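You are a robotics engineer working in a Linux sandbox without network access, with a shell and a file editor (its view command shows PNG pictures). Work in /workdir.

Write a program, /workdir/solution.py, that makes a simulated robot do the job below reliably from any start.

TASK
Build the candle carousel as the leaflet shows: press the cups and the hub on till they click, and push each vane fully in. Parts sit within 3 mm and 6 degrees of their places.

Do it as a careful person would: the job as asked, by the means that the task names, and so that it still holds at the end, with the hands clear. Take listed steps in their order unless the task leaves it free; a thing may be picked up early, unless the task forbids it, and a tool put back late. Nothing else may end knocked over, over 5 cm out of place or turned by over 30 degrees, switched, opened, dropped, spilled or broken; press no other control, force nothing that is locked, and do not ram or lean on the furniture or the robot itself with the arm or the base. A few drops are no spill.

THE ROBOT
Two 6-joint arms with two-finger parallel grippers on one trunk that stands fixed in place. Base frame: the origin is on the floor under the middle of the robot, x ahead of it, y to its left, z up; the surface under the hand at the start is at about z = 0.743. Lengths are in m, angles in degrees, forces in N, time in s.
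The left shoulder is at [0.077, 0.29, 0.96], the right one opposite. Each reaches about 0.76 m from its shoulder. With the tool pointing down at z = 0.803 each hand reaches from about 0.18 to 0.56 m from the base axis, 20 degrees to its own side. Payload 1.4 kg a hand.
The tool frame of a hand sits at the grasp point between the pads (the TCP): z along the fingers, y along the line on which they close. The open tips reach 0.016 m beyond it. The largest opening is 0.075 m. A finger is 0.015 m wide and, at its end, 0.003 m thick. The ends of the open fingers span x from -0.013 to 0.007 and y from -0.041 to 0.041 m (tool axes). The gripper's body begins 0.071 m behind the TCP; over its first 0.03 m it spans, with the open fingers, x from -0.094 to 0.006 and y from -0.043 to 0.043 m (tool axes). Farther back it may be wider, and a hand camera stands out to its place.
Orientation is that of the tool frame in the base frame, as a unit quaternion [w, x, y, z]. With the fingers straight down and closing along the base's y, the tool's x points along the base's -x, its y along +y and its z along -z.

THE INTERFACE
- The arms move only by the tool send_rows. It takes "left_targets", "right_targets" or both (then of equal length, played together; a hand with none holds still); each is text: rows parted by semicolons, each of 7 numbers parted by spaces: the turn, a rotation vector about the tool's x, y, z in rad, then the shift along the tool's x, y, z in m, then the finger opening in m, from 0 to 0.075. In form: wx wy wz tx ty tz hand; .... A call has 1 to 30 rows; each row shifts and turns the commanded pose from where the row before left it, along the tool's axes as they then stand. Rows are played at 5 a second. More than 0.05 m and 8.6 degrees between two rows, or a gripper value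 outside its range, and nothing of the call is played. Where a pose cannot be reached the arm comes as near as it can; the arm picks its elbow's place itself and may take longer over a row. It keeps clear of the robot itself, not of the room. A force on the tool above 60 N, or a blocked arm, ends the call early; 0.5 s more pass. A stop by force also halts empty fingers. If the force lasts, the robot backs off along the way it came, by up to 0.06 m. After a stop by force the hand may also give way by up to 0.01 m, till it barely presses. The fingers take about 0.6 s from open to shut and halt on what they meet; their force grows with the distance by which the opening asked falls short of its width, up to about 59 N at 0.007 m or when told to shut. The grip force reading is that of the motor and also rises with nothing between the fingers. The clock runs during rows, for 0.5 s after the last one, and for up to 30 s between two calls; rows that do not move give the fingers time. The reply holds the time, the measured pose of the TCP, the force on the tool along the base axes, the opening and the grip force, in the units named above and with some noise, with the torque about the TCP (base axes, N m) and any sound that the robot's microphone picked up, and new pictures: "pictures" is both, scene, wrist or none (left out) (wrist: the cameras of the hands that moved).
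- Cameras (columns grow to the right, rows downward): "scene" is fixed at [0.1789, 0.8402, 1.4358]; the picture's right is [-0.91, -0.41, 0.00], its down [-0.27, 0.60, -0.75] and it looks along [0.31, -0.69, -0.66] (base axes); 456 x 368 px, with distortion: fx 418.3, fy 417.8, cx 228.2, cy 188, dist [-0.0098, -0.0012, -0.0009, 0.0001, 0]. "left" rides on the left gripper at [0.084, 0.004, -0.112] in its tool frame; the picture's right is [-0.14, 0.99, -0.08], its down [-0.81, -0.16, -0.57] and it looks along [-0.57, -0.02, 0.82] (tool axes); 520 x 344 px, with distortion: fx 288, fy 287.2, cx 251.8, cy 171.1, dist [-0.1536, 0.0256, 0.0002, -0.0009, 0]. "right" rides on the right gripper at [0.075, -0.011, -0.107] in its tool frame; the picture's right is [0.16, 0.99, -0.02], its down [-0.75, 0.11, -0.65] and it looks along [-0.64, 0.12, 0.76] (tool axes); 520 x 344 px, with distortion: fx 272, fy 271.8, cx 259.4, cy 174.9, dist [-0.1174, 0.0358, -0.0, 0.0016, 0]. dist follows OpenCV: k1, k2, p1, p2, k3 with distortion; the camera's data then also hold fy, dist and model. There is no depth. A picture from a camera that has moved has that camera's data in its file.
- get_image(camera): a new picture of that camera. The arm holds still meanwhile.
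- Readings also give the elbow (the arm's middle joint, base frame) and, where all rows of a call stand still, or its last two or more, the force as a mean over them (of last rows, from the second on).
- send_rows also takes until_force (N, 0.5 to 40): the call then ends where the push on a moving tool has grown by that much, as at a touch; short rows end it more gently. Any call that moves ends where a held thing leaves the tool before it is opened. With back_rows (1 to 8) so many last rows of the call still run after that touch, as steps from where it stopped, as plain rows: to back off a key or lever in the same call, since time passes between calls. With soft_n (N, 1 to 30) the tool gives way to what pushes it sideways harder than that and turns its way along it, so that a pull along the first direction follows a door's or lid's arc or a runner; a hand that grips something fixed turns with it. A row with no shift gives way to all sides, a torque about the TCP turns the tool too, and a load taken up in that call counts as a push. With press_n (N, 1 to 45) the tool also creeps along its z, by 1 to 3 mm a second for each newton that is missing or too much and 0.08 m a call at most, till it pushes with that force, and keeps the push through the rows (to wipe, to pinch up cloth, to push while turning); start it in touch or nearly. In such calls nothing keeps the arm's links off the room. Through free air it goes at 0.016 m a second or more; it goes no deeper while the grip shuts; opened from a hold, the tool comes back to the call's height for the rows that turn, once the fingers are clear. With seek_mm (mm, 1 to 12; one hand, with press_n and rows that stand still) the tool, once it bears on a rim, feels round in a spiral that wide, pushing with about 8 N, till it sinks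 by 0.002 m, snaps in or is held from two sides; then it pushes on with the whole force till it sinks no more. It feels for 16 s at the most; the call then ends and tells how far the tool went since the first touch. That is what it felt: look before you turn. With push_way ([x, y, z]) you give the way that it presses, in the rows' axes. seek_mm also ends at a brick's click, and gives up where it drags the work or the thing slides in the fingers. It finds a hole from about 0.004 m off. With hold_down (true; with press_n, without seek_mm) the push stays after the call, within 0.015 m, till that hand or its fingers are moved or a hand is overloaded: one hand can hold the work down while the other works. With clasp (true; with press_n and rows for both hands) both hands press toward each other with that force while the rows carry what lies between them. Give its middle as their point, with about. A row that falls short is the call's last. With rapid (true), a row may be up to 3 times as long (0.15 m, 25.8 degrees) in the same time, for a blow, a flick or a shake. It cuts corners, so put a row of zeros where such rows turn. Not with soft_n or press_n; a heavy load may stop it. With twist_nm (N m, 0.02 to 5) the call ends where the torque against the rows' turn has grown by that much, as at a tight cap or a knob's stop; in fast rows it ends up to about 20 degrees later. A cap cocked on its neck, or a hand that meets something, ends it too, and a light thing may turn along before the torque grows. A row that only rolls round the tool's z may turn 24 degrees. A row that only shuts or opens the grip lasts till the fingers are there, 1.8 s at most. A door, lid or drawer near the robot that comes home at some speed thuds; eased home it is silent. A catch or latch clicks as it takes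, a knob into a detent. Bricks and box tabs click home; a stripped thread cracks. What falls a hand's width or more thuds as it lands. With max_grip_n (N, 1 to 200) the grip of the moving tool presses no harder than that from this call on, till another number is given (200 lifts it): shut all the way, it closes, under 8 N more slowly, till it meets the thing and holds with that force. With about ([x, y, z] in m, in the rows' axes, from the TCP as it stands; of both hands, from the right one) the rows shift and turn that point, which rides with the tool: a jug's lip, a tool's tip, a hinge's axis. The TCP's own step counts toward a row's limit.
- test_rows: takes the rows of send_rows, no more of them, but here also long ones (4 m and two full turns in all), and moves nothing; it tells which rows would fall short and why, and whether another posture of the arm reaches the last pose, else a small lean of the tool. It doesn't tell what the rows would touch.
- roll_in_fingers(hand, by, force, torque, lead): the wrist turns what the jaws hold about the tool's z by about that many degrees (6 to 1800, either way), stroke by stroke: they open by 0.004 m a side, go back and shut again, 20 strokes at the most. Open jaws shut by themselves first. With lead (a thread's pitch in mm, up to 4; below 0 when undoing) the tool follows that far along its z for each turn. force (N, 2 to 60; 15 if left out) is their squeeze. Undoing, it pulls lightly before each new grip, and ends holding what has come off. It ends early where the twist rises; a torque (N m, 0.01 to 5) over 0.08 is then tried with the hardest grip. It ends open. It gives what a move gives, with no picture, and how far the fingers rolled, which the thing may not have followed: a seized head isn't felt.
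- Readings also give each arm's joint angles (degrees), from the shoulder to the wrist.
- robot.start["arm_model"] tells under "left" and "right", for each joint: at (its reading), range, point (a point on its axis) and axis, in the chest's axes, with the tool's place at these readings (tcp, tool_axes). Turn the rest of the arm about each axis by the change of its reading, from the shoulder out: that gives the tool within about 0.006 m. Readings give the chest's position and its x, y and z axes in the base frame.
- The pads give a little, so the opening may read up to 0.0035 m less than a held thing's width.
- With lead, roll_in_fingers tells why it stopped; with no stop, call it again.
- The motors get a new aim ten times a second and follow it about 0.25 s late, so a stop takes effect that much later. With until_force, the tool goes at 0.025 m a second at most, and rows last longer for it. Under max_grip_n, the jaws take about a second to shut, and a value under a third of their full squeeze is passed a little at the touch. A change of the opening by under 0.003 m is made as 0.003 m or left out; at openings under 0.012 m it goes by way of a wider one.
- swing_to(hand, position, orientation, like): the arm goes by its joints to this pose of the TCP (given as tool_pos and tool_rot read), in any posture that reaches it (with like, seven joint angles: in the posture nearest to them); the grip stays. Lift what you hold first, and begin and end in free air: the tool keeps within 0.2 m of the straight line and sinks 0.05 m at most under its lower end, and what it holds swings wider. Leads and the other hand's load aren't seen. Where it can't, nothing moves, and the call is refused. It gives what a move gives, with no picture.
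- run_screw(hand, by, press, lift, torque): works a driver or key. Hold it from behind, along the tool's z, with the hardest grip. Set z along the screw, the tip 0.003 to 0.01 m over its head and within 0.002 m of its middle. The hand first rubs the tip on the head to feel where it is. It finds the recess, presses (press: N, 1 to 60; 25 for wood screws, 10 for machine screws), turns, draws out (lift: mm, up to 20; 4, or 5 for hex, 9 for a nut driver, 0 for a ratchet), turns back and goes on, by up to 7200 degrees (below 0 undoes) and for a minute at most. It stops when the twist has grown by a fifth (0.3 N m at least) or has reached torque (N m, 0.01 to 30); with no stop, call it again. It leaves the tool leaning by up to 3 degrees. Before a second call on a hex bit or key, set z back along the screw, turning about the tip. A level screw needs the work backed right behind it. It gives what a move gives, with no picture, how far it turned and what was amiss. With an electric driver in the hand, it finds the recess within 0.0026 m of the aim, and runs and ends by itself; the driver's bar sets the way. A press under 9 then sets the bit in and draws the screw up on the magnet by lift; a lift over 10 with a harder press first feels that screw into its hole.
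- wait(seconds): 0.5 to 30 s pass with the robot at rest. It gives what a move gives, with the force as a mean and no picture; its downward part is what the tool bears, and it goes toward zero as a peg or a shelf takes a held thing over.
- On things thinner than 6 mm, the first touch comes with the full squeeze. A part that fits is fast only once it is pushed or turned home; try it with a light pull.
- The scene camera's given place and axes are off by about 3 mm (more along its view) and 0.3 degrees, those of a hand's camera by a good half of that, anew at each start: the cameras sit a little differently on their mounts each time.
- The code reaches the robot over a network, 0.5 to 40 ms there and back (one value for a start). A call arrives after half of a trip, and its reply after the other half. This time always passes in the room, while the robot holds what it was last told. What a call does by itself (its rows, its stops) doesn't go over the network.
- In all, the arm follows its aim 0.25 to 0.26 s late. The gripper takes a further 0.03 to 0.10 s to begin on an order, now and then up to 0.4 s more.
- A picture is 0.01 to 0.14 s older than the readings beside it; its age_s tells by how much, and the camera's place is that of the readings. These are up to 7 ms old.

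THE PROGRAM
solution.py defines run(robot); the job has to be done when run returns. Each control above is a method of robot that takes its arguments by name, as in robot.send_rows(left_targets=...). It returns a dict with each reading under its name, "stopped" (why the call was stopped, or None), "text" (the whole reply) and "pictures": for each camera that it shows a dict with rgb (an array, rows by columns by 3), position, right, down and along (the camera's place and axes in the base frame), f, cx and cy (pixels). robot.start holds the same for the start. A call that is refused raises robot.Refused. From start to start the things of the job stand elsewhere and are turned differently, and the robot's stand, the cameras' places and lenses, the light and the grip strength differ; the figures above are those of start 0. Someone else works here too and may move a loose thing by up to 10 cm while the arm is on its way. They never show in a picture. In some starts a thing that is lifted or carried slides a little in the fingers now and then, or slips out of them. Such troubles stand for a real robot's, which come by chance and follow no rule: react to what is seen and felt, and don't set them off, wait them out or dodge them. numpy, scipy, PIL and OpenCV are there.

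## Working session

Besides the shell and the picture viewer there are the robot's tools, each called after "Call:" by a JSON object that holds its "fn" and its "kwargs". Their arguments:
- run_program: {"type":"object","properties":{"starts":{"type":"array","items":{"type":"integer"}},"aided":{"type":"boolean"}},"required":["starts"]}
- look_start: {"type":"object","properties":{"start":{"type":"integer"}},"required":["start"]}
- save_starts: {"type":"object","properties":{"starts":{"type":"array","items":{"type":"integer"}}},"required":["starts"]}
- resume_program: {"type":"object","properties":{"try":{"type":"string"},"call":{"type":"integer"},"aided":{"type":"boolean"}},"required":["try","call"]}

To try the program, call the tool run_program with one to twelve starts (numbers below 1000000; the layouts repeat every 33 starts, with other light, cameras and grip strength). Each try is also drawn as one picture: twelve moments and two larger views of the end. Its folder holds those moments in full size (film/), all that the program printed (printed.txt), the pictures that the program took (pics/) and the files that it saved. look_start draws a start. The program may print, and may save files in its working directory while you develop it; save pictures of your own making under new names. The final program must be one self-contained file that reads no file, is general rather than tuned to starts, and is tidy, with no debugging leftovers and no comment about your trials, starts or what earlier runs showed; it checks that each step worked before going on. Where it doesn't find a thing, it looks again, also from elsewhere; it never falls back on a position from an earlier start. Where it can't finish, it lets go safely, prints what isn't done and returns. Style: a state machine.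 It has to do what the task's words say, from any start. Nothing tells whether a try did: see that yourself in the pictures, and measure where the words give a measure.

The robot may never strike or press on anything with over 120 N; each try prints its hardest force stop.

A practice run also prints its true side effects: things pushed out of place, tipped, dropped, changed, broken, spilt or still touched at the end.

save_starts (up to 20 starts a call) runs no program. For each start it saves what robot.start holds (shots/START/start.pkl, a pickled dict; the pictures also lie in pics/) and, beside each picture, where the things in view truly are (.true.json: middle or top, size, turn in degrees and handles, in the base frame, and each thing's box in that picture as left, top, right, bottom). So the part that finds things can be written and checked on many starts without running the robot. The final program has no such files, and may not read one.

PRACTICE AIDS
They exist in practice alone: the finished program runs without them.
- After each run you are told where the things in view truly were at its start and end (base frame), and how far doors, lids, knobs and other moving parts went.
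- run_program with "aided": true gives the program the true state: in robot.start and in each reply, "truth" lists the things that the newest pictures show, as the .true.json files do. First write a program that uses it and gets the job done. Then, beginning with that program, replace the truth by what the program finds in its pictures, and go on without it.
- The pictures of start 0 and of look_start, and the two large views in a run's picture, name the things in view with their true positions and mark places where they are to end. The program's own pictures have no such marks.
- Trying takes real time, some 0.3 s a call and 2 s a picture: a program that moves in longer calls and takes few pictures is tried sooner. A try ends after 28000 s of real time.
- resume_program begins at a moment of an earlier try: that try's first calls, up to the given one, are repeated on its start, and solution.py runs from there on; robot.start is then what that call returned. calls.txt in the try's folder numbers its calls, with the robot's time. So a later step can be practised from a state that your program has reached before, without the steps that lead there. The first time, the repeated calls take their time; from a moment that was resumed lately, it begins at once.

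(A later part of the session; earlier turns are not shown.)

```bash
cd /workdir && cat src/a_kin.py src/b_view.py
```

```text
"""Build the candle carousel in the leaflet's order: cups, candles, spindle, firs, hub, vanes."""
import copy
import itertools

import cv2
import numpy as np
from scipy import ndimage, signal, sparse
from scipy.sparse.csgraph import connected_components
from scipy.spatial import ConvexHull, cKDTree
from scipy.spatial.transform import Rotation

# ---------------------------------------------------------------------------
# Poses are 4 x 4 matrices; lengths are in metres, angles in radians.
# ---------------------------------------------------------------------------

MM = 1e-3
DEG = np.pi / 180
EX, EY, EZ = np.eye(3)


def pose(place=(0, 0, 0), rotvec=(0, 0, 0)):
    T = np.eye(4)
    T[:3, :3] = cv2.Rodrigues(np.array(rotvec, float))[0]
    T[:3, 3] = place
    return T


def turn(axis, angle):
    return pose(rotvec=axis * angle)


def inverse(T):
    return np.linalg.inv(T)


def carry(T, points):
    return np.asarray(points, float) @ T[:3, :3].T + T[:3, 3]


def rotvec_of(T):
    return Rotation.from_matrix(T[:3, :3]).as_rotvec()


def nudged(T, shift=(0, 0, 0), rotvec=(0, 0, 0)):
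    """T shifted, and turned about its own origin, both in the axes of its parent frame."""
    out = pose(T[:3, 3] + shift, rotvec)
    out[:3, :3] = out[:3, :3] @ T[:3, :3]
    return out


def between(A, B, share):
    return nudged(A, share * (B[:3, 3] - A[:3, 3]), share * rotvec_of(B @ inverse(A)))


def length(v):
    return np.linalg.norm(v, axis=-1)


def unit(v):
    return v / np.maximum(length(v), 1e-12)[..., None]


def heading(v):
    return np.arctan2(v[1], v[0])


def wrap(angle, period=2 * np.pi):
    return (angle + period / 2) % period - period / 2


def tilt_of(T):
    return np.arccos(np.clip(T[2, 2], -1, 1))


def ring(angles, radius=1.0, height=0.0):
    angles = np.asarray(angles, float)
    return np.stack([radius * np.cos(angles), radius * np.sin(angles), height + 0 * angles], -1)


def hand_pose(place, yaw, pitch, roll=0.0):
    """The tool at place, its fingers swung by pitch from straight down toward the heading yaw."""
    return pose(place, EZ * yaw) @ turn(EY, np.pi - pitch) @ turn(EZ, roll)


# ---------------------------------------------------------------------------
# Kinematics. Both arms are alike; a posture is six angles, counted from the
# one with the upper arm upright and all the rest pointing ahead.
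# ---------------------------------------------------------------------------

SIDES = {"left": 1.0, "right": -1.0}
JOINT_AXES = (2, 1, 1, 1, 2, 0)
LINKS = np.array([(0.02, 0, 0), (0, 0, 0.264), (0.245, 0, 0.06), (0.074, 0, 0), (0.0353, 0, 0), (0.131, 0, -0.044)])
JOINT_LOW = np.array([-100, -60, -88, -88, -88, -118]) * DEG
JOINT_HIGH = np.array([100, 118, 80, 88, 88, 118]) * DEG
FLANGE = turn(EY, np.pi / 2)
LINK_MASSES = (0.0, 1.47, 0.98, 0.47, 0.4, 0.7)
MASS_CENTRES = np.array([(0, 0, 0), (0, 0, 0.132), (0.122, 0, 0.03), (0.052, 0, 0.05), (0.035, 0, 0), (0.04, 0, -0.004)])


def shoulder(side):
    return np.array([0.06, 0.3 * SIDES[side], 0.96])


def link_frames(side, angles):
    """The frames of the six links and of the tool, for one posture or a stack of them."""
    angles = np.asarray(angles, float)
    frames = np.zeros(angles.shape[:-1] + (7, 4, 4))
    T, offset = np.eye(4), shoulder(side)
    for j, axis in enumerate(JOINT_AXES):
        u, v = (axis + 1) % 3, (axis + 2) % 3
        step = np.zeros(angles.shape[:-1] + (4, 4))
        step[..., axis, axis] = step[..., 3, 3] = 1
        step[..., u, u] = step[..., v, v] = np.cos(angles[..., j])
        step[..., v, u] = np.sin(angles[..., j])
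        step[..., u, v] = -step[..., v, u]
        step[..., :3, 3] = offset
        T = frames[..., j, :, :] = T @ step
        offset = LINKS[j]
    frames[..., 6, :, :] = T @ pose(offset) @ FLANGE
    return frames


def tool_at(side, angles):
    return link_frames(side, angles)[..., 6, :, :]


def posture_for(side, T):
    """The posture that puts the tool at T, and how far (an angle) it is from the arm's limits."""
    wrist = carry(T, (-0.044, 0, -0.1663)) - shoulder(side)
    base = heading(wrist)
    M = turn(EZ, -base) @ T @ FLANGE.T
    slope = np.arctan2(-M[2, 0], M[0, 0])
    out = length(wrist[:2]) - LINKS[0, 0] - LINKS[3, 0] * np.cos(slope)
    up = wrist[2] + LINKS[3, 0] * np.sin(slope)
    upper, fore, span = length(LINKS[1]), length(LINKS[2]), np.hypot(out, up)
    bend = np.arccos(np.clip((span ** 2 - upper ** 2 - fore ** 2) / (2 * upper * fore), -1, 1))
    lift = np.arctan2(out, up) - np.arctan2(fore * np.sin(bend), upper + fore * np.cos(bend))
    elbow = bend - np.arctan2(LINKS[2, 0], LINKS[2, 2])
    angles = np.array([base, lift, elbow, slope - lift - elbow,
                       np.arcsin(np.clip(M[1, 0], -1, 1)), np.arctan2(-M[1, 2], M[1, 1])])
    stretch = (upper + fore - span - 4 * MM) * 0.5 * DEG / MM
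    return angles, min((angles - JOINT_LOW).min(), (JOINT_HIGH - angles).min(), stretch)


def gravity_torques(side, angles):
    frames = link_frames(side, angles)
    centres = np.einsum("jab,jb->ja", frames[:6, :3, :3], MASS_CENTRES) + frames[:6, :3, 3]
    levers = centres[None] - frames[:6, None, :3, 3]
    moments = np.einsum("jk,jka->ja", np.triu(np.tile(LINK_MASSES, (6, 1))), levers)
    return (np.cross(moments, -9.81 * EZ) * frames[np.arange(6), :3, JOINT_AXES]).sum(1)


class Calibration:
    """How an arm's true pose differs from the one that its motors tell.

    The rows of values: joint offsets; sag for each N m of gravity; play that gravity takes up; play
    that the last motion takes up; shift and tilt of the arm's base; shift and tilt of its camera.
    """

    UNITS = np.array([[DEG] * 6] * 4 + [[MM] * 3 + [DEG] * 3] * 2)
    USUAL = UNITS * [(0, 0.45, 0.25, 0, 0, 0), (0, 0.035, 0.05, 0.3, 0.4, 0.4), (0, 0, 0, 0.25, 0.09, 0.05),
                     (0.125, 0.02, 0.01, 0.01, 0.035, 0.025), (1.3, 0, -3.1, 0, -1.1, 0), (0, 0, 0, 0, 0, 0)]
    SPREAD = UNITS * [(0.4, 0.6, 0.7, 4, 3, 4), (0.001, 0.02, 0.025, 0.1, 0.2, 0.1), (0.001, 0.001, 0.001, 0.1, 0.06, 0.08),
                      (0.04, 0.02, 0.015, 0.02, 0.025, 0.025), (1.5, 1.5, 2, 0.12, 0.25, 0.35), (2, 2, 2, 0.2, 0.2, 0.2)]
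    HOME = np.array([0, 3, 14, 73, 0, 0]) * DEG

    def __init__(self, side):
        self.side = side
        self.adopt(self.USUAL)

    def adopt(self, values):
        """The readings are about right with the arm at home, whatever the joints' offsets are."""
        self.values = values
        drift = tool_at(self.side, [self.HOME, self.HOME + values[0]])[:, :3, 3]
        centre = shoulder(self.side)
        self.base = pose(centre + drift[0] - drift[1] + values[4, :3], values[4, 3:]) @ pose(-centre)

    def _causes(self, angles, play):
        torques = gravity_torques(self.side, angles)
        return np.array([np.ones(6), torques, np.tanh(torques / 0.05), -play * np.ones(6)])

    def correction(self, angles, play):
        """The motion that takes the hand from where it is read to where it truly is."""
        bent = angles + (self._causes(angles, play) * self.values[:4]).sum(0)
        read, true = tool_at(self.side, [angles, bent])
        return self.base @ true @ inverse(read)

    def mount(self):
        return pose(self.values[5, :3], self.values[5, 3:])

    def posture(self, T):
        """The true posture for a true pose of the tool, and how far it is from the arm's limits."""
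        true, margin = posture_for(self.side, inverse(self.base) @ T)
        read = true - self.values[0]
        return true, min(margin, (read - JOINT_LOW).min(), (JOINT_HIGH - read).min())

    def frames(self, postures):
        return self.base @ link_frames(self.side, postures)

    def motor_angles(self, posture, play):
        return posture - (self._causes(posture - self.values[0], play) * self.values[:4]).sum(0)

    def camera_jacobian(self, angles, play, camera):
        """The camera's shift and turn (6 rows) for a change of each of the values (36 columns)."""
        def twists(posture, point):
            frames = link_frames(self.side, posture + self.values[0])
            axes = frames[np.arange(6), :3, JOINT_AXES]
            point = frames[6, :3, 3] if point is None else point
            return np.r_[np.cross(axes, point - frames[:6, :3, 3]).T, axes.T]

        joints = twists(angles, carry(inverse(self.base), camera[:3, 3]))
        blocks = [joints * cause for cause in self._causes(angles, play)]
        blocks[0][:3] -= twists(self.HOME, None)[:3]
        base = np.eye(6)
        base[:3, 3:] = np.cross(np.eye(3), camera[:3, 3] - shoulder(self.side)).T
        return np.hstack(blocks + [base, np.kron(np.eye(2), camera[:3, :3])])


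# ---------------------------------------------------------------------------
# Pictures, and the calibration of the arms from them.
# ---------------------------------------------------------------------------

FINGER_TIP = np.array([(7, 0, 16), (7, 2.5, 16), (-2, 0, 16), (-2, 2.5, 16), (6, 0.5, -8), (6, 6.5, -8), (-21, 0.5, -8), (-21, 6.5, -8)]) * MM
FINGER_ROOT = np.array([(6, 0.5, -8), (6, 6.5, -8), (-21, 0.5, -8), (-50, 2, -45), (-94, 3, -66), (3, 2, -70),
                        (3, 26.5, -70), (3, 24.5, -56), (-94, 26, -70)]) * MM
PALM = np.array(list(itertools.product((-94, 6), (-44, 44), (-67, -140)))) * MM


class View:
    """A picture from a hand's camera, with the true poses of camera and tool."""

    def __init__(self, picture, arm):
        self.rgb = np.ascontiguousarray(picture["rgb"], np.uint8)
        self.focal = np.array([picture["f"], picture.get("fy", picture["f"])], float)
        self.centre = np.array([picture["cx"], picture["cy"]], float)
        self.dist = np.array(picture.get("dist", np.zeros(5)), float)
        axes = Rotation.from_matrix(np.transpose([picture["right"], picture["down"], picture["along"]]))
        self.read_camera = pose(picture["position"], axes.as_rotvec())
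        self.read_tool, self.angles, self.play = arm.read_tool, arm.angles, arm.play
        self.width, self.calibration = arm.width, arm.calibration
        self.colour = cv2.GaussianBlur(self.rgb.astype(np.float32), (0, 0), 0.7)
        self.locate()
        self.free = self._beside_hand()

    def locate(self):
        correction = self.calibration.correction(self.angles, self.play)
        self.tool = correction @ self.read_tool
        self.camera = correction @ self.read_camera @ self.calibration.mount()
        self.eye = self.camera[:3, 3]

    def _beside_hand(self):
        """For each pixel, how many pixels away the hand itself or the picture's border is."""
        mask = np.zeros(self.rgb.shape[:2], np.uint8)
        mask[1:-1, 1:-1] = 1
        solids = [(piece + EY * self.width / 2) * (1, way, 1) for piece in (FINGER_TIP, FINGER_ROOT) for way in (1, -1)]
        for corners in solids + [PALM]:
            points = (corners[:, None] + corners[None]).reshape(-1, 3) / 2
            cv2.fillConvexPoly(mask, cv2.convexHull(np.round(self.project(carry(self.tool, points))).astype(np.int32)), 0)
        return cv2.distanceTransform(mask, cv2.DIST_L2, 3)

    def project(self, points):
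        local = (np.asarray(points) - self.eye) @ self.camera[:3, :3]
        flat = local[..., :2] / np.maximum(local[..., 2:], MM)
        r2 = np.minimum((flat * flat).sum(-1, keepdims=True), 3.0)
        k1, k2, p1, p2, _ = self.dist
        near = np.clip(flat, -2, 2)
        skew = 2 * near[..., :1] * near[..., 1:] * (p1, p2) + (r2 + 2 * near * near) * (p2, p1)
        return (flat * (1 + k1 * r2 + k2 * r2 * r2) + skew) * self.focal + self.centre

    def flatten(self, pixels):
        """Pixels as points of an ideal picture, one unit ahead of the camera."""
        K = np.array([[self.focal[0], 0, self.centre[0]], [0, self.focal[1], self.centre[1]], [0, 0, 1]])
        pixels = np.array(pixels, float).reshape(-1, 1, 2)
        flat = cv2.undistortPointsIter(pixels, K, self.dist, None, None, (3, 30, 1e-6)).reshape(-1, 2)
        return np.c_[flat, np.ones(len(flat))]

    def rays(self, pixels):
        return unit(self.flatten(pixels) @ self.camera[:3, :3].T)

    def on_level(self, pixels, height):
        rays = self.rays(pixels)
        return self.eye + rays * (height - self.eye[2]) / rays[:, 2:]


def sample(image, pixels):
    """The image's values at any array of pixel places; zero outside it."""
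    flat = np.clip(pixels, -9, 9999).reshape(-1, 2).astype(np.float32)
    count = len(flat)
    grid = np.zeros((count // 256 + 1, 256, 2), np.float32)
    grid.reshape(-1, 2)[:count] = flat
    values = cv2.remap(image, grid, None, cv2.INTER_LINEAR)
    return values.reshape((-1,) + image.shape[2:])[:count].reshape(pixels.shape[:-1] + image.shape[2:])


def feature_tracks(views):
    """Sightings of marks that several views show: view, mark, ideal picture point and weight of each."""
    sift = cv2.SIFT_create(nfeatures=800, contrastThreshold=0.015, enable_precise_upscale=True)
    flats, codes, weights = [], [], []
    for view in views:
        keys, code = sift.detectAndCompute(cv2.cvtColor(view.rgb, cv2.COLOR_RGB2GRAY), (view.free > 10).astype(np.uint8))
        if len(keys) < 2:
            keys, code = [cv2.KeyPoint(0, 0, 1)] * 2, np.ones((2, 128), np.float32)
        flats.append(view.flatten([key.pt for key in keys]))
        codes.append(np.sqrt(code / code.sum(1, keepdims=True)))
        weights.append(np.array([view.focal[0] / (0.3 + 0.05 * key.size) for key in keys]))
    first = np.cumsum([0] + [len(flat) for flat in flats])
    links = [np.zeros((0, 2), int)]
    for i, j in itertools.combinations(range(len(views)), 2):
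        likeness = codes[i] @ codes[j].T
        best = likeness.argmax(1)
        gaps = np.sqrt(np.maximum(2 - 2 * np.partition(likeness, -2, 1)[:, -2:], 0))
        a = np.flatnonzero((likeness.argmax(0)[best] == np.arange(len(best))) & (gaps[:, 1] < 0.8 * gaps[:, 0]))
        along_i = unit(flats[i][a] @ views[i].camera[:3, :3].T)
        along_j = unit(flats[j][best[a]] @ views[j].camera[:3, :3].T)
        seen = unit(views[i].eye - views[j].eye + along_i[:, None] * np.geomspace(0.12, 3, 60)[:, None])
        a = a[(seen * along_j[:, None]).sum(2).max(1) > np.cos(11 * DEG)]
        if len(a) < 10:
            continue
        agree = cv2.findEssentialMat(flats[i][a, :2].copy(), flats[j][best[a], :2].copy(), np.eye(3), cv2.RANSAC, 0.99, 0.004)[1]
        if agree is not None and agree.sum() >= 9:
            a = a[agree.ravel() > 0]
            links.append(np.c_[first[i] + a, first[j] + best[a]])
    links = np.concatenate(links)
    mark = connected_components(sparse.coo_matrix((np.ones(len(links)), links.T), shape=(first[-1],) * 2), directed=False)[1]
    owner = np.repeat(np.arange(len(views)), np.diff(first))
    _, pair, repeats = np.unique(mark * len(views) + owner, return_inverse=True, return_counts=True)
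    keep = repeats[pair] == 1
    keep &= np.bincount(mark, keep)[mark] >= 3
    return owner[keep], np.unique(mark[keep], return_inverse=True)[1], np.concatenate(flats)[keep], np.concatenate(weights)[keep]


def calibrate(views, calibrations):
    """Bundle adjustment of both arms' calibrations. Gives the well-seen marks and the typical misfit."""
    owner, mark, flat, weight = feature_tracks(views)
    if len(mark) < 100:
        return np.zeros((0, 3)), np.inf
    gather = sparse.csr_matrix((np.ones(len(mark)), (mark, np.arange(len(mark)))))

    def per_mark(values):
        return (gather @ values.reshape(len(mark), -1)).reshape((-1,) + values.shape[1:])

    spread = np.tile(Calibration.SPREAD.ravel(), len(calibrations))
    trust = np.ones(len(mark))
    for step in range(24):
        cameras = np.array([view.camera for view in views])[owner]
        axes, eyes = cameras[:, :3, :3], cameras[:, :3, 3]
        if step in (0, 3, 6, 10):
            rays = unit(np.einsum("nij,nj->ni", axes, flat))
            across = (np.eye(3) * 1.0001 - rays[:, :, None] * rays[:, None]) * (0.03 + trust)[:, None, None]
            marks = np.linalg.solve(per_mark(across), per_mark(across @ (eyes + 0.5 * rays)[..., None]))[..., 0]
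        sight = marks[mark] - eyes
        local = np.einsum("nji,nj->ni", axes, sight)
        depth = np.maximum(local[:, 2:], 0.03)
        miss = (local[:, :2] / depth - flat[:, :2]) * weight[:, None]
        error = length(miss)
        tolerance = max(1.5, 1.5 * np.median(error), 30 * 0.7 ** step)
        trust = (local[:, 2] > 0.03) * ((error < 4 * tolerance) | (step < 12)) / (1 + (error / tolerance) ** 2)
        lens = np.concatenate([np.eye(2) / depth[..., None], -(local[:, :2] / depth ** 2)[..., None]], 2)
        by_mark = lens @ axes.transpose(0, 2, 1) * (weight * np.sqrt(trust))[:, None, None]
        twists = np.zeros((len(views), 6, len(spread)))
        for i, view in enumerate(views):
            k = 36 * calibrations.index(view.calibration)
            twists[i, :, k:k + 36] = view.calibration.camera_jacobian(view.angles, view.play, view.camera)
        by_value = np.concatenate([-by_mark, np.cross(by_mark, sight[:, None])], 2) @ (twists * spread)[owner]
        miss = (miss * np.sqrt(trust)[:, None])[..., None]
        back = by_mark.transpose(0, 2, 1)
        looseness = np.linalg.inv(per_mark(back @ by_mark) + 30 * np.eye(3))
        coupling, pull = per_mark(back @ by_value), per_mark(back @ miss)
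        solved = (looseness @ coupling).reshape(-1, len(spread))
        rows = by_value.reshape(-1, len(spread))
        unusual = np.concatenate([(c.values - c.USUAL).ravel() for c in calibrations]) / spread
        change = -np.linalg.solve(rows.T @ rows - coupling.reshape(solved.shape).T @ solved + 4 * np.eye(len(spread)),
                                  rows.T @ miss.ravel() - solved.T @ pull.ravel() + 4 * unusual)
        marks -= (looseness @ (pull + (coupling @ change)[..., None]))[..., 0]
        for calibration, values in zip(calibrations, (change * spread).reshape(-1, 6, 6)):
            calibration.adopt(calibration.values + values)
        for view in views:
            view.locate()
    sure = (per_mark((trust > 0.3) * 1.0) >= 4) & (np.trace(looseness, axis1=1, axis2=2) < (4 * MM) ** 2)
    return marks[sure], np.median(error)
```

```bash
cd /workdir && cat src/c_parts.py
```

```text
# ---------------------------------------------------------------------------
# The kit's parts, each made of convex pieces, and how they are fitted to pictures.
# ---------------------------------------------------------------------------

def redness(colour):
    return (colour[..., 0] - colour[..., 1]) / (colour[..., 0] + colour[..., 1] + 10)


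def greenness(colour):
    return -redness(colour)


def yellowness(colour):
    return (colour[..., 1] - colour[..., 2]) / (colour[..., 1] + colour[..., 2] + 10)


def lightness(colour):
    return 0.5 * np.log(colour.sum(-1) + 30)


def darkness(colour):
    return -lightness(colour)


class Piece:
    """A convex body or a flat face. Its cue is a measure of colour that is higher on it than beside it."""

    def __init__(self, corners, cue=None, weight=1.0, facing=None):
        self.corners, self.cue, self.weight, self.facing = np.array(corners, float) * MM, cue, weight, facing
        self.planes = np.unique(ConvexHull(self.corners).equations.round(6), axis=0) if facing is None else None

    def hides(self, points, eye):
        start = points @ self.planes[:, :3].T + self.planes[:, 3] + 0.3 * MM
        rate = (eye - points) @ self.planes[:, :3].T + 1e-12
        cross = -start / rate
        return np.where(rate < 0, cross, 0).max(1) < np.where(rate > 0, cross, 1).min(1)

    def skin(self, step=2.5 * MM):
        low, high = self.corners.min(0), self.corners.max(0)
        axes = [np.linspace(a, b, int((b - a) / step) + 2) for a, b in zip(low, high)]
        grid = np.stack(np.meshgrid(*axes), -1).reshape(-1, 3)
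        outside = grid @ self.planes[:, :3].T + self.planes[:, 3]
        gap, face = outside.max(1), outside.argmax(1)
        return (grid - gap[:, None] * self.planes[face, :3])[abs(gap) < step / 2]


def turned(*profile, at=(0, 0, 0)):
    """The corners of a round body, from its (radius, height) pairs in mm."""
    count = 4 * int(2.5 * np.sqrt(max(radius for radius, _ in profile)))
    return np.concatenate([ring(np.arange(count) * 2 * np.pi / count, radius, height) for radius, height in profile]) + at


def slab(outline, *heights):
    return [(x, y, z) for z in heights for x, y, *_ in outline]


STUDS = ring(np.arange(4) * 90 * DEG, 92, 16)
PEGS = ring(np.arange(3) * 120 * DEG, 42, 8)
SLOT_SLANT = 35 * DEG
SLOTS = [turn(EZ, a) @ pose((36, 0, 14), EX * SLOT_SLANT) for a in np.arange(6) * 60 * DEG]
HEXAGON = ring((np.arange(6) + 0.5) * 60 * DEG, 41.57)
BLADE = [(x, y * way) for x, y in [(22, 8), (86, 22), (96, 19), (100, 11)] for way in (1, -1)]
TAB = [(x, y * way) for x, y in [(0, 6.5), (2, 8), (22, 8)] for way in (1, -1)]

SHAPES = {
    "foot": [Piece(turned((112, 0), (112, 12), (108, 16)), darkness),
             Piece(turned((11.5, 16), (11.5, 22)), None, 0.0), Piece(turned((11.5, 21.8)), yellowness, 2.0, EZ),
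             Piece(turned((3, 22), (3, 73), (2, 74)))]
            + [Piece(turned((2.5, 0), (2.5, 5), (1.8, 6), at=stud), yellowness, 2.0) for stud in STUDS],
    "cup": [Piece(turned((11.5, 0), (11.5, 28))), Piece(turned((11.5, 9), (18, 12), (18, 13))), Piece(turned((9.3, 28)), facing=EZ)],
    "candle": [Piece(turned((8.5, 0), (9, 1), (9, 58), (4, 68)), redness)],
    "spindle": [Piece(turned((60, 0), (60, 8)), None, 0.5), Piece(turned((60, 8)), facing=EZ), Piece(turned((9, 8), (9, 190))),
                Piece(turned((4, 190), (4, 204), (3, 205)))]
               + [Piece(turned((2.2, 0), (2.2, 8), (1.5, 9), at=peg), yellowness, 2.0) for peg in PEGS],
    "fir": [Piece(turned((9.3, 0), (9.3, 10)), None, 0.5), Piece(turned((14.5, 10), (14.5, 19), (10.5, 28)), greenness),
            Piece(turned((12.2, 28), (7, 42)), greenness), Piece(turned((8.2, 42), (1.2, 62)), greenness)],
    "hub": [Piece(slab(HEXAGON, 0, 28), None, 0.5), Piece(slab(HEXAGON, 28), facing=EZ),
            Piece(turned((11, 28), (11, 44), (8, 51), (3, 54)), redness)]
           + [Piece(carry(slot, slab([(0, -8), (0, 8)], -2, 2)), darkness, 2.0, slot[:3, 0]) for slot in SLOTS],
    "vane": [Piece(slab(outline, -2, 2), None, 0.0) for outline in (BLADE, TAB)]
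            + [Piece(slab(outline, z), lightness, 1.0, EZ * np.sign(z)) for outline in (BLADE, TAB) for z in (-2, 2)],
}
SKINS = {kind: np.concatenate([p.skin() for p in pieces if p.planes is not None]) for kind, pieces in SHAPES.items()}


class Part:
    def __init__(self, kind, at, scale):
        self.kind, self.pose, self.scale = kind, at, scale
        self.seat = None

    @property
    def place(self):
        return self.pose[:3, 3]

    def point(self, local):
        """Where a point of the part's drawing (in metres) is."""
        return carry(self.pose, np.asarray(local) * self.scale)

    def middle(self):
        return self.point(SKINS[self.kind].mean(0))

    def skin(self):
        return self.point(SKINS[self.kind])

    def hides(self, points, eye):
        points, eye = (carry(inverse(self.pose), p) / self.scale for p in (points, eye))
        hidden, along = np.zeros(len(points), bool), unit(eye - points)
        for piece in SHAPES[self.kind]:
            centre = piece.corners.mean(0)
            near = length(np.cross(centre - points, along)) < length(piece.corners - centre).max()
            if piece.planes is not None and near.any():
                hidden[near] |= piece.hides(points[near], eye)
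        return hidden


def outline_of(part, view, others=(), spacing=3.0):
    """The visible points of the part's outlines: places, pixels, outward normals and piece numbers."""
    found = [(np.zeros((0, 3)), np.zeros((0, 3)), np.zeros(0, int))]
    for number, piece in enumerate(SHAPES[part.kind]):
        corners = part.point(piece.corners)
        local = (corners - view.eye) @ view.camera[:3, :3]
        away = piece.facing is not None and unit(view.eye - corners.mean(0)) @ part.pose[:3, :3] @ piece.facing < 0.15
        corners, local = corners[local[:, 2] > 0.02], local[local[:, 2] > 0.02]
        if away or not piece.weight or len(corners) < 3:
            continue
        flat = local[:, :2] / local[:, 2:] * view.focal
        loop = cv2.convexHull(flat.astype(np.float32), returnPoints=False).ravel()
        loop = np.r_[loop, loop[0]]
        run = np.r_[0, np.cumsum(np.minimum(length(np.diff(flat[loop], axis=0)), 400))]
        count = int(np.clip(run[-1] / spacing, 10, 150))
        marks = np.interp((np.arange(count) + 0.5) / count * run[-1], run, np.arange(len(loop)))
        edge = np.minimum(marks.astype(int), len(loop) - 2)
        along = corners[loop[edge + 1]] - corners[loop[edge]]
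        found.append((corners[loop[edge]] + (marks - edge)[:, None] * along, unit(along), np.full(count, number)))
    points, along, numbers = (np.concatenate(column) for column in zip(*found))
    pixels = view.project(points)
    seen = sample(view.free, pixels) > 4
    if part.kind == "vane":
        seen &= abs(carry(inverse(part.pose), points)[:, 0] / part.scale - BLADE[0][0] * MM) > 0.01 * MM
    for other in {part, *others}:
        seen[seen] = ~other.hides(points[seen], view.eye)
    normals = unit(view.project(points + along * 0.1 * MM) - pixels)[:, ::-1] * (1, -1)
    return points[seen], pixels[seen], normals[seen], numbers[seen]


def edge_profiles(part, view, pixels, normals, numbers, reach):
    """How much like the part's edge the picture is at each half pixel along each normal, from 0 to 1."""
    steps = np.arange(-2 * reach - 4, 2 * reach + 5) / 2
    line = pixels[:, None] + normals[:, None] * steps[:, None]
    aside = (normals[:, ::-1] * (0.6, -0.6))[:, None]
    one, two = sample(view.colour, line + aside), sample(view.colour, line - aside)
    colour = (one + two) / 2
    slope = length(colour[:, 5:-3] - colour[:, 3:-5]) - 0.5 * length(one - two)[:, 4:-4]
    slope = np.maximum(slope, 0) * (sample(view.free, line[:, 4:-4]) > 3)
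    for number, piece in enumerate(SHAPES[part.kind]):
        if piece.cue:
            cue = piece.cue(colour[numbers == number])
            slope[numbers == number] *= np.clip((cue[:, :-8] - cue[:, 8:]) / 0.08, 0.05, 1)
    return slope / (slope + 8)


def freedoms(shift, tilt=(0, 0, 0), growth=0.0, axes=np.eye(3)):
    """The ways in which a pose is in doubt (mm and degrees along the axes), as columns."""
    doubt = np.diag(np.r_[np.multiply(shift, MM), np.multiply(tilt, DEG), growth])
    doubt[:6] = np.kron(np.eye(2), axes) @ doubt[:6]
    return doubt[:, doubt.any(0)]


def best_shift(profiles, rates, weights, reach):
    """A search for the change of pose that brings most of an outline onto edges."""
    random = np.random.default_rng(0)
    centres, rows = np.zeros((1, rates.shape[1])), np.arange(len(profiles))
    for spread, blur in ((1.3, 3.0), (0.5, 2.0), (0.2, 1.5), (0.08, 1.0)):
        soft = np.pad(ndimage.gaussian_filter1d(profiles, blur, axis=1) - profiles.mean(1, keepdims=True), ((0, 0), (1, 1)))
        tries = np.r_[centres, centres[random.integers(len(centres), size=400)] + spread * random.standard_normal((400, rates.shape[1]))]
        index = np.clip(np.round(2 * (tries @ rates.T + reach)).astype(int) + 1, 0, soft.shape[1] - 1)
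        merit = soft[rows, index] @ weights / weights.sum() - 0.002 * (tries ** 2).sum(1)
        centres = tries[np.argsort(-merit)[:8]]
    return centres[0]


def fit(doubts, views, others=(), slack=0.7 * MM):
    """Move the parts, each within its freedoms, till their outlines lie on the pictures' edges.

    Each camera may be off by slack. For each part, gives the share of its outline that found an edge.
    """
    if not views:
        return [0.0] * len(doubts)
    parts, starts = list(doubts), np.cumsum([0] + [ways.shape[1] for ways in doubts.values()])
    state = np.zeros(starts[-1] + 3 * len(views))
    origins = [(part.pose, part.scale, part.middle()) for part in parts]
    views = [copy.copy(view) for view in views]
    for stage in range(3):
        rates, lines, weights, owners = [], [], [], []
        for (i, part), (j, view) in itertools.product(enumerate(parts), enumerate(views)):
            points, pixels, normals, numbers = outline_of(part, view, [*parts, *others])
            pull = ((view.project(points[:, None] + np.eye(3) * 1e-5) - pixels[:, None]) * normals[:, None]).sum(2) / 1e-5
            rate = np.zeros((len(points), len(state)))
            twist = np.c_[pull, np.cross(points - part.middle(), pull), ((points - part.place) * pull).sum(1)]
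            rate[:, starts[i]:starts[i + 1]] = twist @ doubts[part]
            rate[:, starts[-1] + 3 * j:starts[-1] + 3 * j + 3] = -pull * slack
            rates.append(rate)
            lines.append((part, view, pixels, normals, numbers))
            weights.append(np.array([piece.weight for piece in SHAPES[part.kind]])[numbers])
            owners.append(np.full(len(points), i))
        rates, weights, owners = (np.concatenate(column) for column in (rates, weights, owners))
        if len(rates) < 8:
            return [0.0] * len(parts)
        reach = 4 if stage else int(np.clip(3 * np.percentile(length(rates), 90), 4, 45))
        profiles = np.concatenate([edge_profiles(*line, reach) for line in lines])
        steps, rows, change = np.arange(-2 * reach, 2 * reach + 1) / 2, np.arange(len(rates)), np.zeros(len(state))
        for i in range(len(parts) if stage == 0 else 0):
            mine = np.flatnonzero(owners == i)
            mine, columns = mine[::len(mine) // 700 + 1], slice(starts[i], starts[i + 1])
            if len(mine) >= 8:
                change[columns] = best_shift(profiles[mine], rates[mine, columns], weights[mine], reach)
        peaks = profiles * (profiles >= ndimage.maximum_filter1d(profiles, 3, axis=1))
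        for width in ((2.5, 2.0, 1.5), (2.0, 1.5, 1.2), (1.2, 1.0))[stage]:
            now = rates @ change
            best = (peaks ** 2 * np.exp(-0.5 * ((steps - now[:, None]) / width) ** 2))[:, 1:-1].argmax(1) + 1
            before, here, after = (profiles[rows, best + k] for k in (-1, 0, 1))
            edge = steps[best] + np.clip(0.25 * (after - before) / np.maximum(2 * here - before - after, 1e-6), -0.25, 0.25)
            match = np.clip(2.5 * peaks[rows, best] - 0.3, 0, 1) / (1 + ((edge - now) / width) ** 4)
            firm = rates.T * (2 * weights * match)
            change = np.linalg.solve(firm @ rates + np.eye(len(state)), firm @ edge - state)
        state += change
        for i, (part, (first, scale, middle)) in enumerate(zip(parts, origins)):
            twist = doubts[part] @ state[starts[i]:starts[i + 1]]
            part.pose, part.scale = pose(middle + twist[:3], twist[3:6]) @ pose(-middle) @ first, scale * (1 + twist[6])
        for view, shift in zip(views, state[starts[-1]:].reshape(-1, 3)):
            view.eye = view.camera[:3, 3] + shift * slack
    return [(weights * match)[owners == i].sum() / (weights[owners == i].sum() + 5) for i in range(len(parts))]
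```

```bash
cd /workdir && cat src/d_arm.py src/e_plan.py
```

```text
# ---------------------------------------------------------------------------
# Driving the arms. Poses are true ones; only an arm's aim and read_tool are in the motors' terms.
# ---------------------------------------------------------------------------

STIFFNESS = np.array([80, 80, 80, 10, 10, 10])
FRICTION_LAG = np.array([0.17, 0.35, 0.22, 0.2, 0.22, 0.2]) * DEG
WIDE_OPEN = 0.075
HAND_PIECES = [Piece(corners / MM) for corners in (FINGER_TIP, FINGER_ROOT, PALM)]
FINGER_SKIN = np.r_[FINGER_TIP, HAND_PIECES[0].skin(5 * MM), HAND_PIECES[1].skin(9 * MM)]
LINK_BALLS = [(6, np.mgrid[-86:0:12, -36:37:12, -79:-78].reshape(3, -1).T * MM, 14),
              (6, np.linspace((-44, 0, -105), (-44, 0, -190), 6) * MM, 32), (6, [(-0.08, 0, -0.1)], 20),
              (3, np.linspace((74, 0, 45), (74, 0, 80), 3) * MM, 40), (3, np.linspace((0, 0, 0), (50, 0, 50), 3) * MM, 40),
              (2, np.linspace((0, 0, 45), (245, 0, 60), 9) * MM, 40)]


def hand_hides(tool, width, points, eye):
    points, eye = carry(inverse(tool), points), carry(inverse(tool), eye)
    hidden = HAND_PIECES[2].hides(points, eye)
    for piece, way in itertools.product(HAND_PIECES[:2], (1, -1)):
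        hidden |= piece.hides(points * (1, way, 1) - EY * width / 2, eye * (1, way, 1) - EY * width / 2)
    return hidden


def line(start, goal, step):
    count = int(max(length(goal[:3, 3] - start[:3, 3]), 0.15 * length(rotvec_of(goal @ inverse(start)))) / step) + 1
    return [between(start, goal, k / count) for k in range(count + 1)]


class Setback(Exception):
    """A step did not work; the scene has to be looked at anew."""


class Arm:
    def __init__(self, robot, side, arms):
        self.robot, self.side, self.arms = robot, side, arms
        self.calibration = Calibration(side)
        self.angles, self.play = None, np.zeros(6)
        self._note(robot.start)
        self.aim, self.opening = None, WIDE_OPEN
        self.held, self.hold = None, None
        self.sounds = ""
        picture = robot.start["pictures"][side]
        self.lens = carry(inverse(self.read_tool), picture["position"])

    @property
    def other(self):
        return next(arm for arm in self.arms if arm is not self)

    @property
    def tool(self):
        return self.calibration.correction(self.angles, self.play) @ self.read_tool

    @property
    def posture(self):
        return self.calibration.posture(self.tool)[0]

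    def bearing(self, place):
        return heading(place - shoulder(self.side))

    def reaches(self, *poses):
        return all(self.calibration.posture(T)[1] > 2 * DEG for T in poses)

    def balls(self, width):
        """Balls that cover the arm: the link, centre and radius of each."""
        camera = self.lens + (0.006, 0, -0.012)
        groups = [(6, (FINGER_SKIN + EY * width / 2) * (1, way, 1), 0.5) for way in (1, -1)]
        groups += [(6, [camera], 20), (6, np.linspace((-0.015, 0, -0.125), camera, 12), 7)] + LINK_BALLS
        return [np.concatenate(column) for column in zip(*[
            (np.full(len(centres), link), centres, np.full(len(centres), radius * MM)) for link, centres, radius in groups])]

    def hides(self, points, eye):
        if length(carry(self.tool, self.lens) - eye) < 0.02:
            return np.zeros(len(points), bool)
        return hand_hides(self.tool, self.width, points, eye)

    def _note(self, reply):
        w, x, y, z = reply[self.side + "_tool_rot"]
        self.read_tool = pose(reply[self.side + "_tool_pos"], Rotation.from_quat([x, y, z, w]).as_rotvec())
        before, self.angles = self.angles, posture_for(self.side, self.read_tool)[0]
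        if before is not None:
            self.play = np.clip(self.play + (self.angles - before) / (0.135 * DEG), -1, 1)
        self.width = reply[self.side + "_gripper_width"]
        self.force = np.array(reply.get(self.side + "_mean force", reply[self.side + "_contact_force"]))

    def _call(self, name, **arguments):
        try:
            reply = getattr(self.robot, name)(**arguments)
        except self.robot.Refused as refusal:
            self.aim = None
            raise Setback(f"{name} was refused: {refusal}") from refusal
        for arm in self.arms:
            arm._note(reply)
            if arm.held:
                arm.held.pose = arm.tool @ arm.hold
        self.sounds += " ".join(str(value) for key, value in reply.items() if "sound" in key)
        return reply

    def relax(self):
        """Aim at the place where the tool is. This also makes the aim known again after a stop."""
        aim = self.read_tool
        x, y, z, w = Rotation.from_matrix(aim[:3, :3]).as_quat()
        self._call("swing_to", hand=self.side, position=aim[:3, 3].tolist(), orientation=[w, x, y, z])
        self.aim = aim

    def drive(self, postures, **options):
        """Play motor postures, one a row."""
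        if self.aim is None:
            self.relax()
        rows = []
        for goal in tool_at(self.side, postures):
            start, step = self.aim, inverse(self.aim) @ goal
            count = int(max(length(step[:3, 3]) / 0.048, length(rotvec_of(step)) / (8.3 * DEG))) + 1
            for k in range(count):
                before, self.aim = self.aim, between(start, goal, (k + 1) / count)
                step = inverse(before) @ self.aim
                rows.append(" ".join(f"{value:.7f}" for value in (*rotvec_of(step), *step[:3, 3], self.opening)))
        for first in range(0, len(rows), 30):
            reply = self._call("send_rows", **{self.side + "_targets": "; ".join(rows[first:first + 30])}, **options)
            trouble = reply["stopped"] or next((key for key in reply if "out of reach" in key), None)
            if trouble:
                self.aim = self.other.aim = None
                raise Setback(trouble)

    def stay(self, rows=2, **options):
        if self.aim is None:
            self.relax()
        self.drive([posture_for(self.side, self.aim)[0]] * rows, **options)

    def follow(self, postures, force=np.zeros(3)):
        """Pass through true postures, leading each joint by what its friction takes."""
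        ways = np.clip(np.diff(postures, axis=0, prepend=[self.posture]) / (0.08 * DEG), -1, 1)
        motors = [self.calibration.motor_angles(posture, way) for posture, way in zip(postures, ways)]
        self.drive(motors + FRICTION_LAG * ways + self.bend(force))

    def glide(self, goal, step=12 * MM, force=np.zeros(3)):
        """Move the tool on a straight line."""
        self.follow([self.calibration.posture(T)[0] for T in line(self.tool, goal, step)[1:]], force)

    def settle(self, goal, within=1.0 * MM, tries=5):
        """Bring the tool to the goal more closely than friction lets one move do."""
        for _ in range(tries):
            self.glide(goal)
            if length(self.tool[:3, 3] - goal[:3, 3]) < within:
                return

    def bend(self, force, point=None):
        """How far beyond their places the joints must aim for the tool to push with this force."""
        frames = link_frames(self.side, self.angles + self.calibration.values[0])
        lever = frames[6, :3, 3] - frames[:6, :3, 3] + (0 if point is None else point - self.tool[:3, 3])
        return np.cross(frames[np.arange(6), :3, JOINT_AXES], lever) @ force / STIFFNESS

    def fingers(self, opening, squeeze=200):
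        self.opening = float(np.clip(opening, 0, WIDE_OPEN))
        self.stay(4, max_grip_n=squeeze)

    def look(self):
        self.stay(1)
        return View(self.robot.get_image(camera=self.side)["pictures"][self.side], self)


# ---------------------------------------------------------------------------
# Finding free ways for an arm.
# ---------------------------------------------------------------------------

TRUNK_FRONT = 0.125
ARM_GAP = 22 * MM
ROOMY = 25 * MM


class Space:
    """The room that one arm has, with given finger width and load, among things and the other arm."""

    def __init__(self, arm, table, things, other_posture=None):
        self.arm, self.table = arm, table
        self.clouds = [(cKDTree(things), 0.0)]
        if other_posture is not None:
            links, centres, radii = arm.other.balls(arm.other.width)
            frames = arm.other.calibration.frames(other_posture)[links]
            centres = np.einsum("nij,nj->ni", frames[:, :3, :3], centres) + frames[:, :3, 3]
            self.clouds += [(cKDTree(centres[radii == radius]), radius + ARM_GAP) for radius in set(radii)]
        self.load(max(arm.width, arm.opening), arm.held, arm.hold)

    def load(self, width, part=None, hold=None):
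        self.links, self.centres, self.radii = self.arm.balls(width)
        if part:
            skin = carry(hold, SKINS[part.kind][::len(SKINS[part.kind]) // 250] * part.scale)
            self.links, self.radii = np.r_[self.links, [6] * len(skin)], np.r_[self.radii, [0] * len(skin)]
            self.centres = np.r_[self.centres, skin]
        return self

    def gaps(self, postures, enough=ROOMY):
        """How far the arm is from touching anything in each posture, as far as that is less than enough."""
        frames = self.arm.calibration.frames(postures)[:, self.links]
        centres = np.einsum("pnij,nj->pni", frames[..., :3, :3], self.centres) + frames[..., :3, 3]
        gaps = np.minimum(centres[..., 2] - self.table, centres[..., 0] - TRUNK_FRONT)
        for (tree, extra), chosen in itertools.product(self.clouds, (self.radii < 5 * MM, self.radii >= 5 * MM)):
            bound = enough + extra + self.radii[chosen].max()
            near = chosen & ((centres > tree.mins - bound) & (centres < tree.maxes + bound)).all(2)
            gaps[near] = np.minimum(gaps[near], tree.query(centres[near], distance_upper_bound=bound)[0] - extra)
        return np.minimum((gaps - self.radii).min(1), enough)

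    def gap(self, *poses, enough=ROOMY):
        if not self.arm.reaches(*poses):
            return -1.0
        return self.gaps([self.arm.calibration.posture(T)[0] for T in poses], enough).min()

    def route(self, start, goal):
        """Postures, one a row, that lead from start to goal; near both, the way may be as narrow as it is there."""
        def distance(a, b):
            return length((a - b) * (0.45, 0.45, 0.35, 0.22, 0.17, 0.12))

        def steps(a, b, stride):
            return np.linspace(a, b, int(distance(a, b) / stride) + 2)[1:]

        def free(a, b):
            postures = steps(a, b, 0.02)
            need = np.minimum(np.minimum(ends[0] + 0.15 * distance(postures, start), ends[1] + 0.15 * distance(postures, goal)), ROOMY)
            return all((self.gaps(postures[k::4]) > need[k::4] - 2 * MM).all() for k in (2, 0, 3, 1) if k < len(postures))

        def raised(posture, height):
            T = nudged(self.arm.calibration.frames(posture)[6], EZ * height)
            return self.arm.calibration.posture(nudged(T, ring(posture[0], -0.5 * height)))[0]

        ends = self.gaps([start, goal])
        random = np.random.default_rng(0)
        trees = [[[start]], [[goal]]]
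        if free(start, goal):
            return steps(start, goal, 0.03)
        for n in range(300):
            mine, theirs = trees[n % 2], trees[1 - n % 2]
            branch = mine[-1] if n < 10 else mine[random.integers(len(mine))]
            via = raised(branch[-1], 0.05) + (n >= 10) * random.normal(0, (15, 10, 10, 15, 12, 15)) * DEG * random.random()
            if self.arm.reaches(self.arm.calibration.frames(via)[6]) and free(branch[-1], via):
                mine.append(branch + [via])
                for rest in sorted(theirs, key=lambda way: distance(way[-1], via))[:6]:
                    if free(via, rest[-1]):
                        way = (mine[-1] + rest[::-1])[::-1 if n % 2 else 1]
                        return np.concatenate([steps(a, b, 0.03) for a, b in zip(way, way[1:])])
        raise Setback(f"no free way for the {self.arm.side} arm")
```

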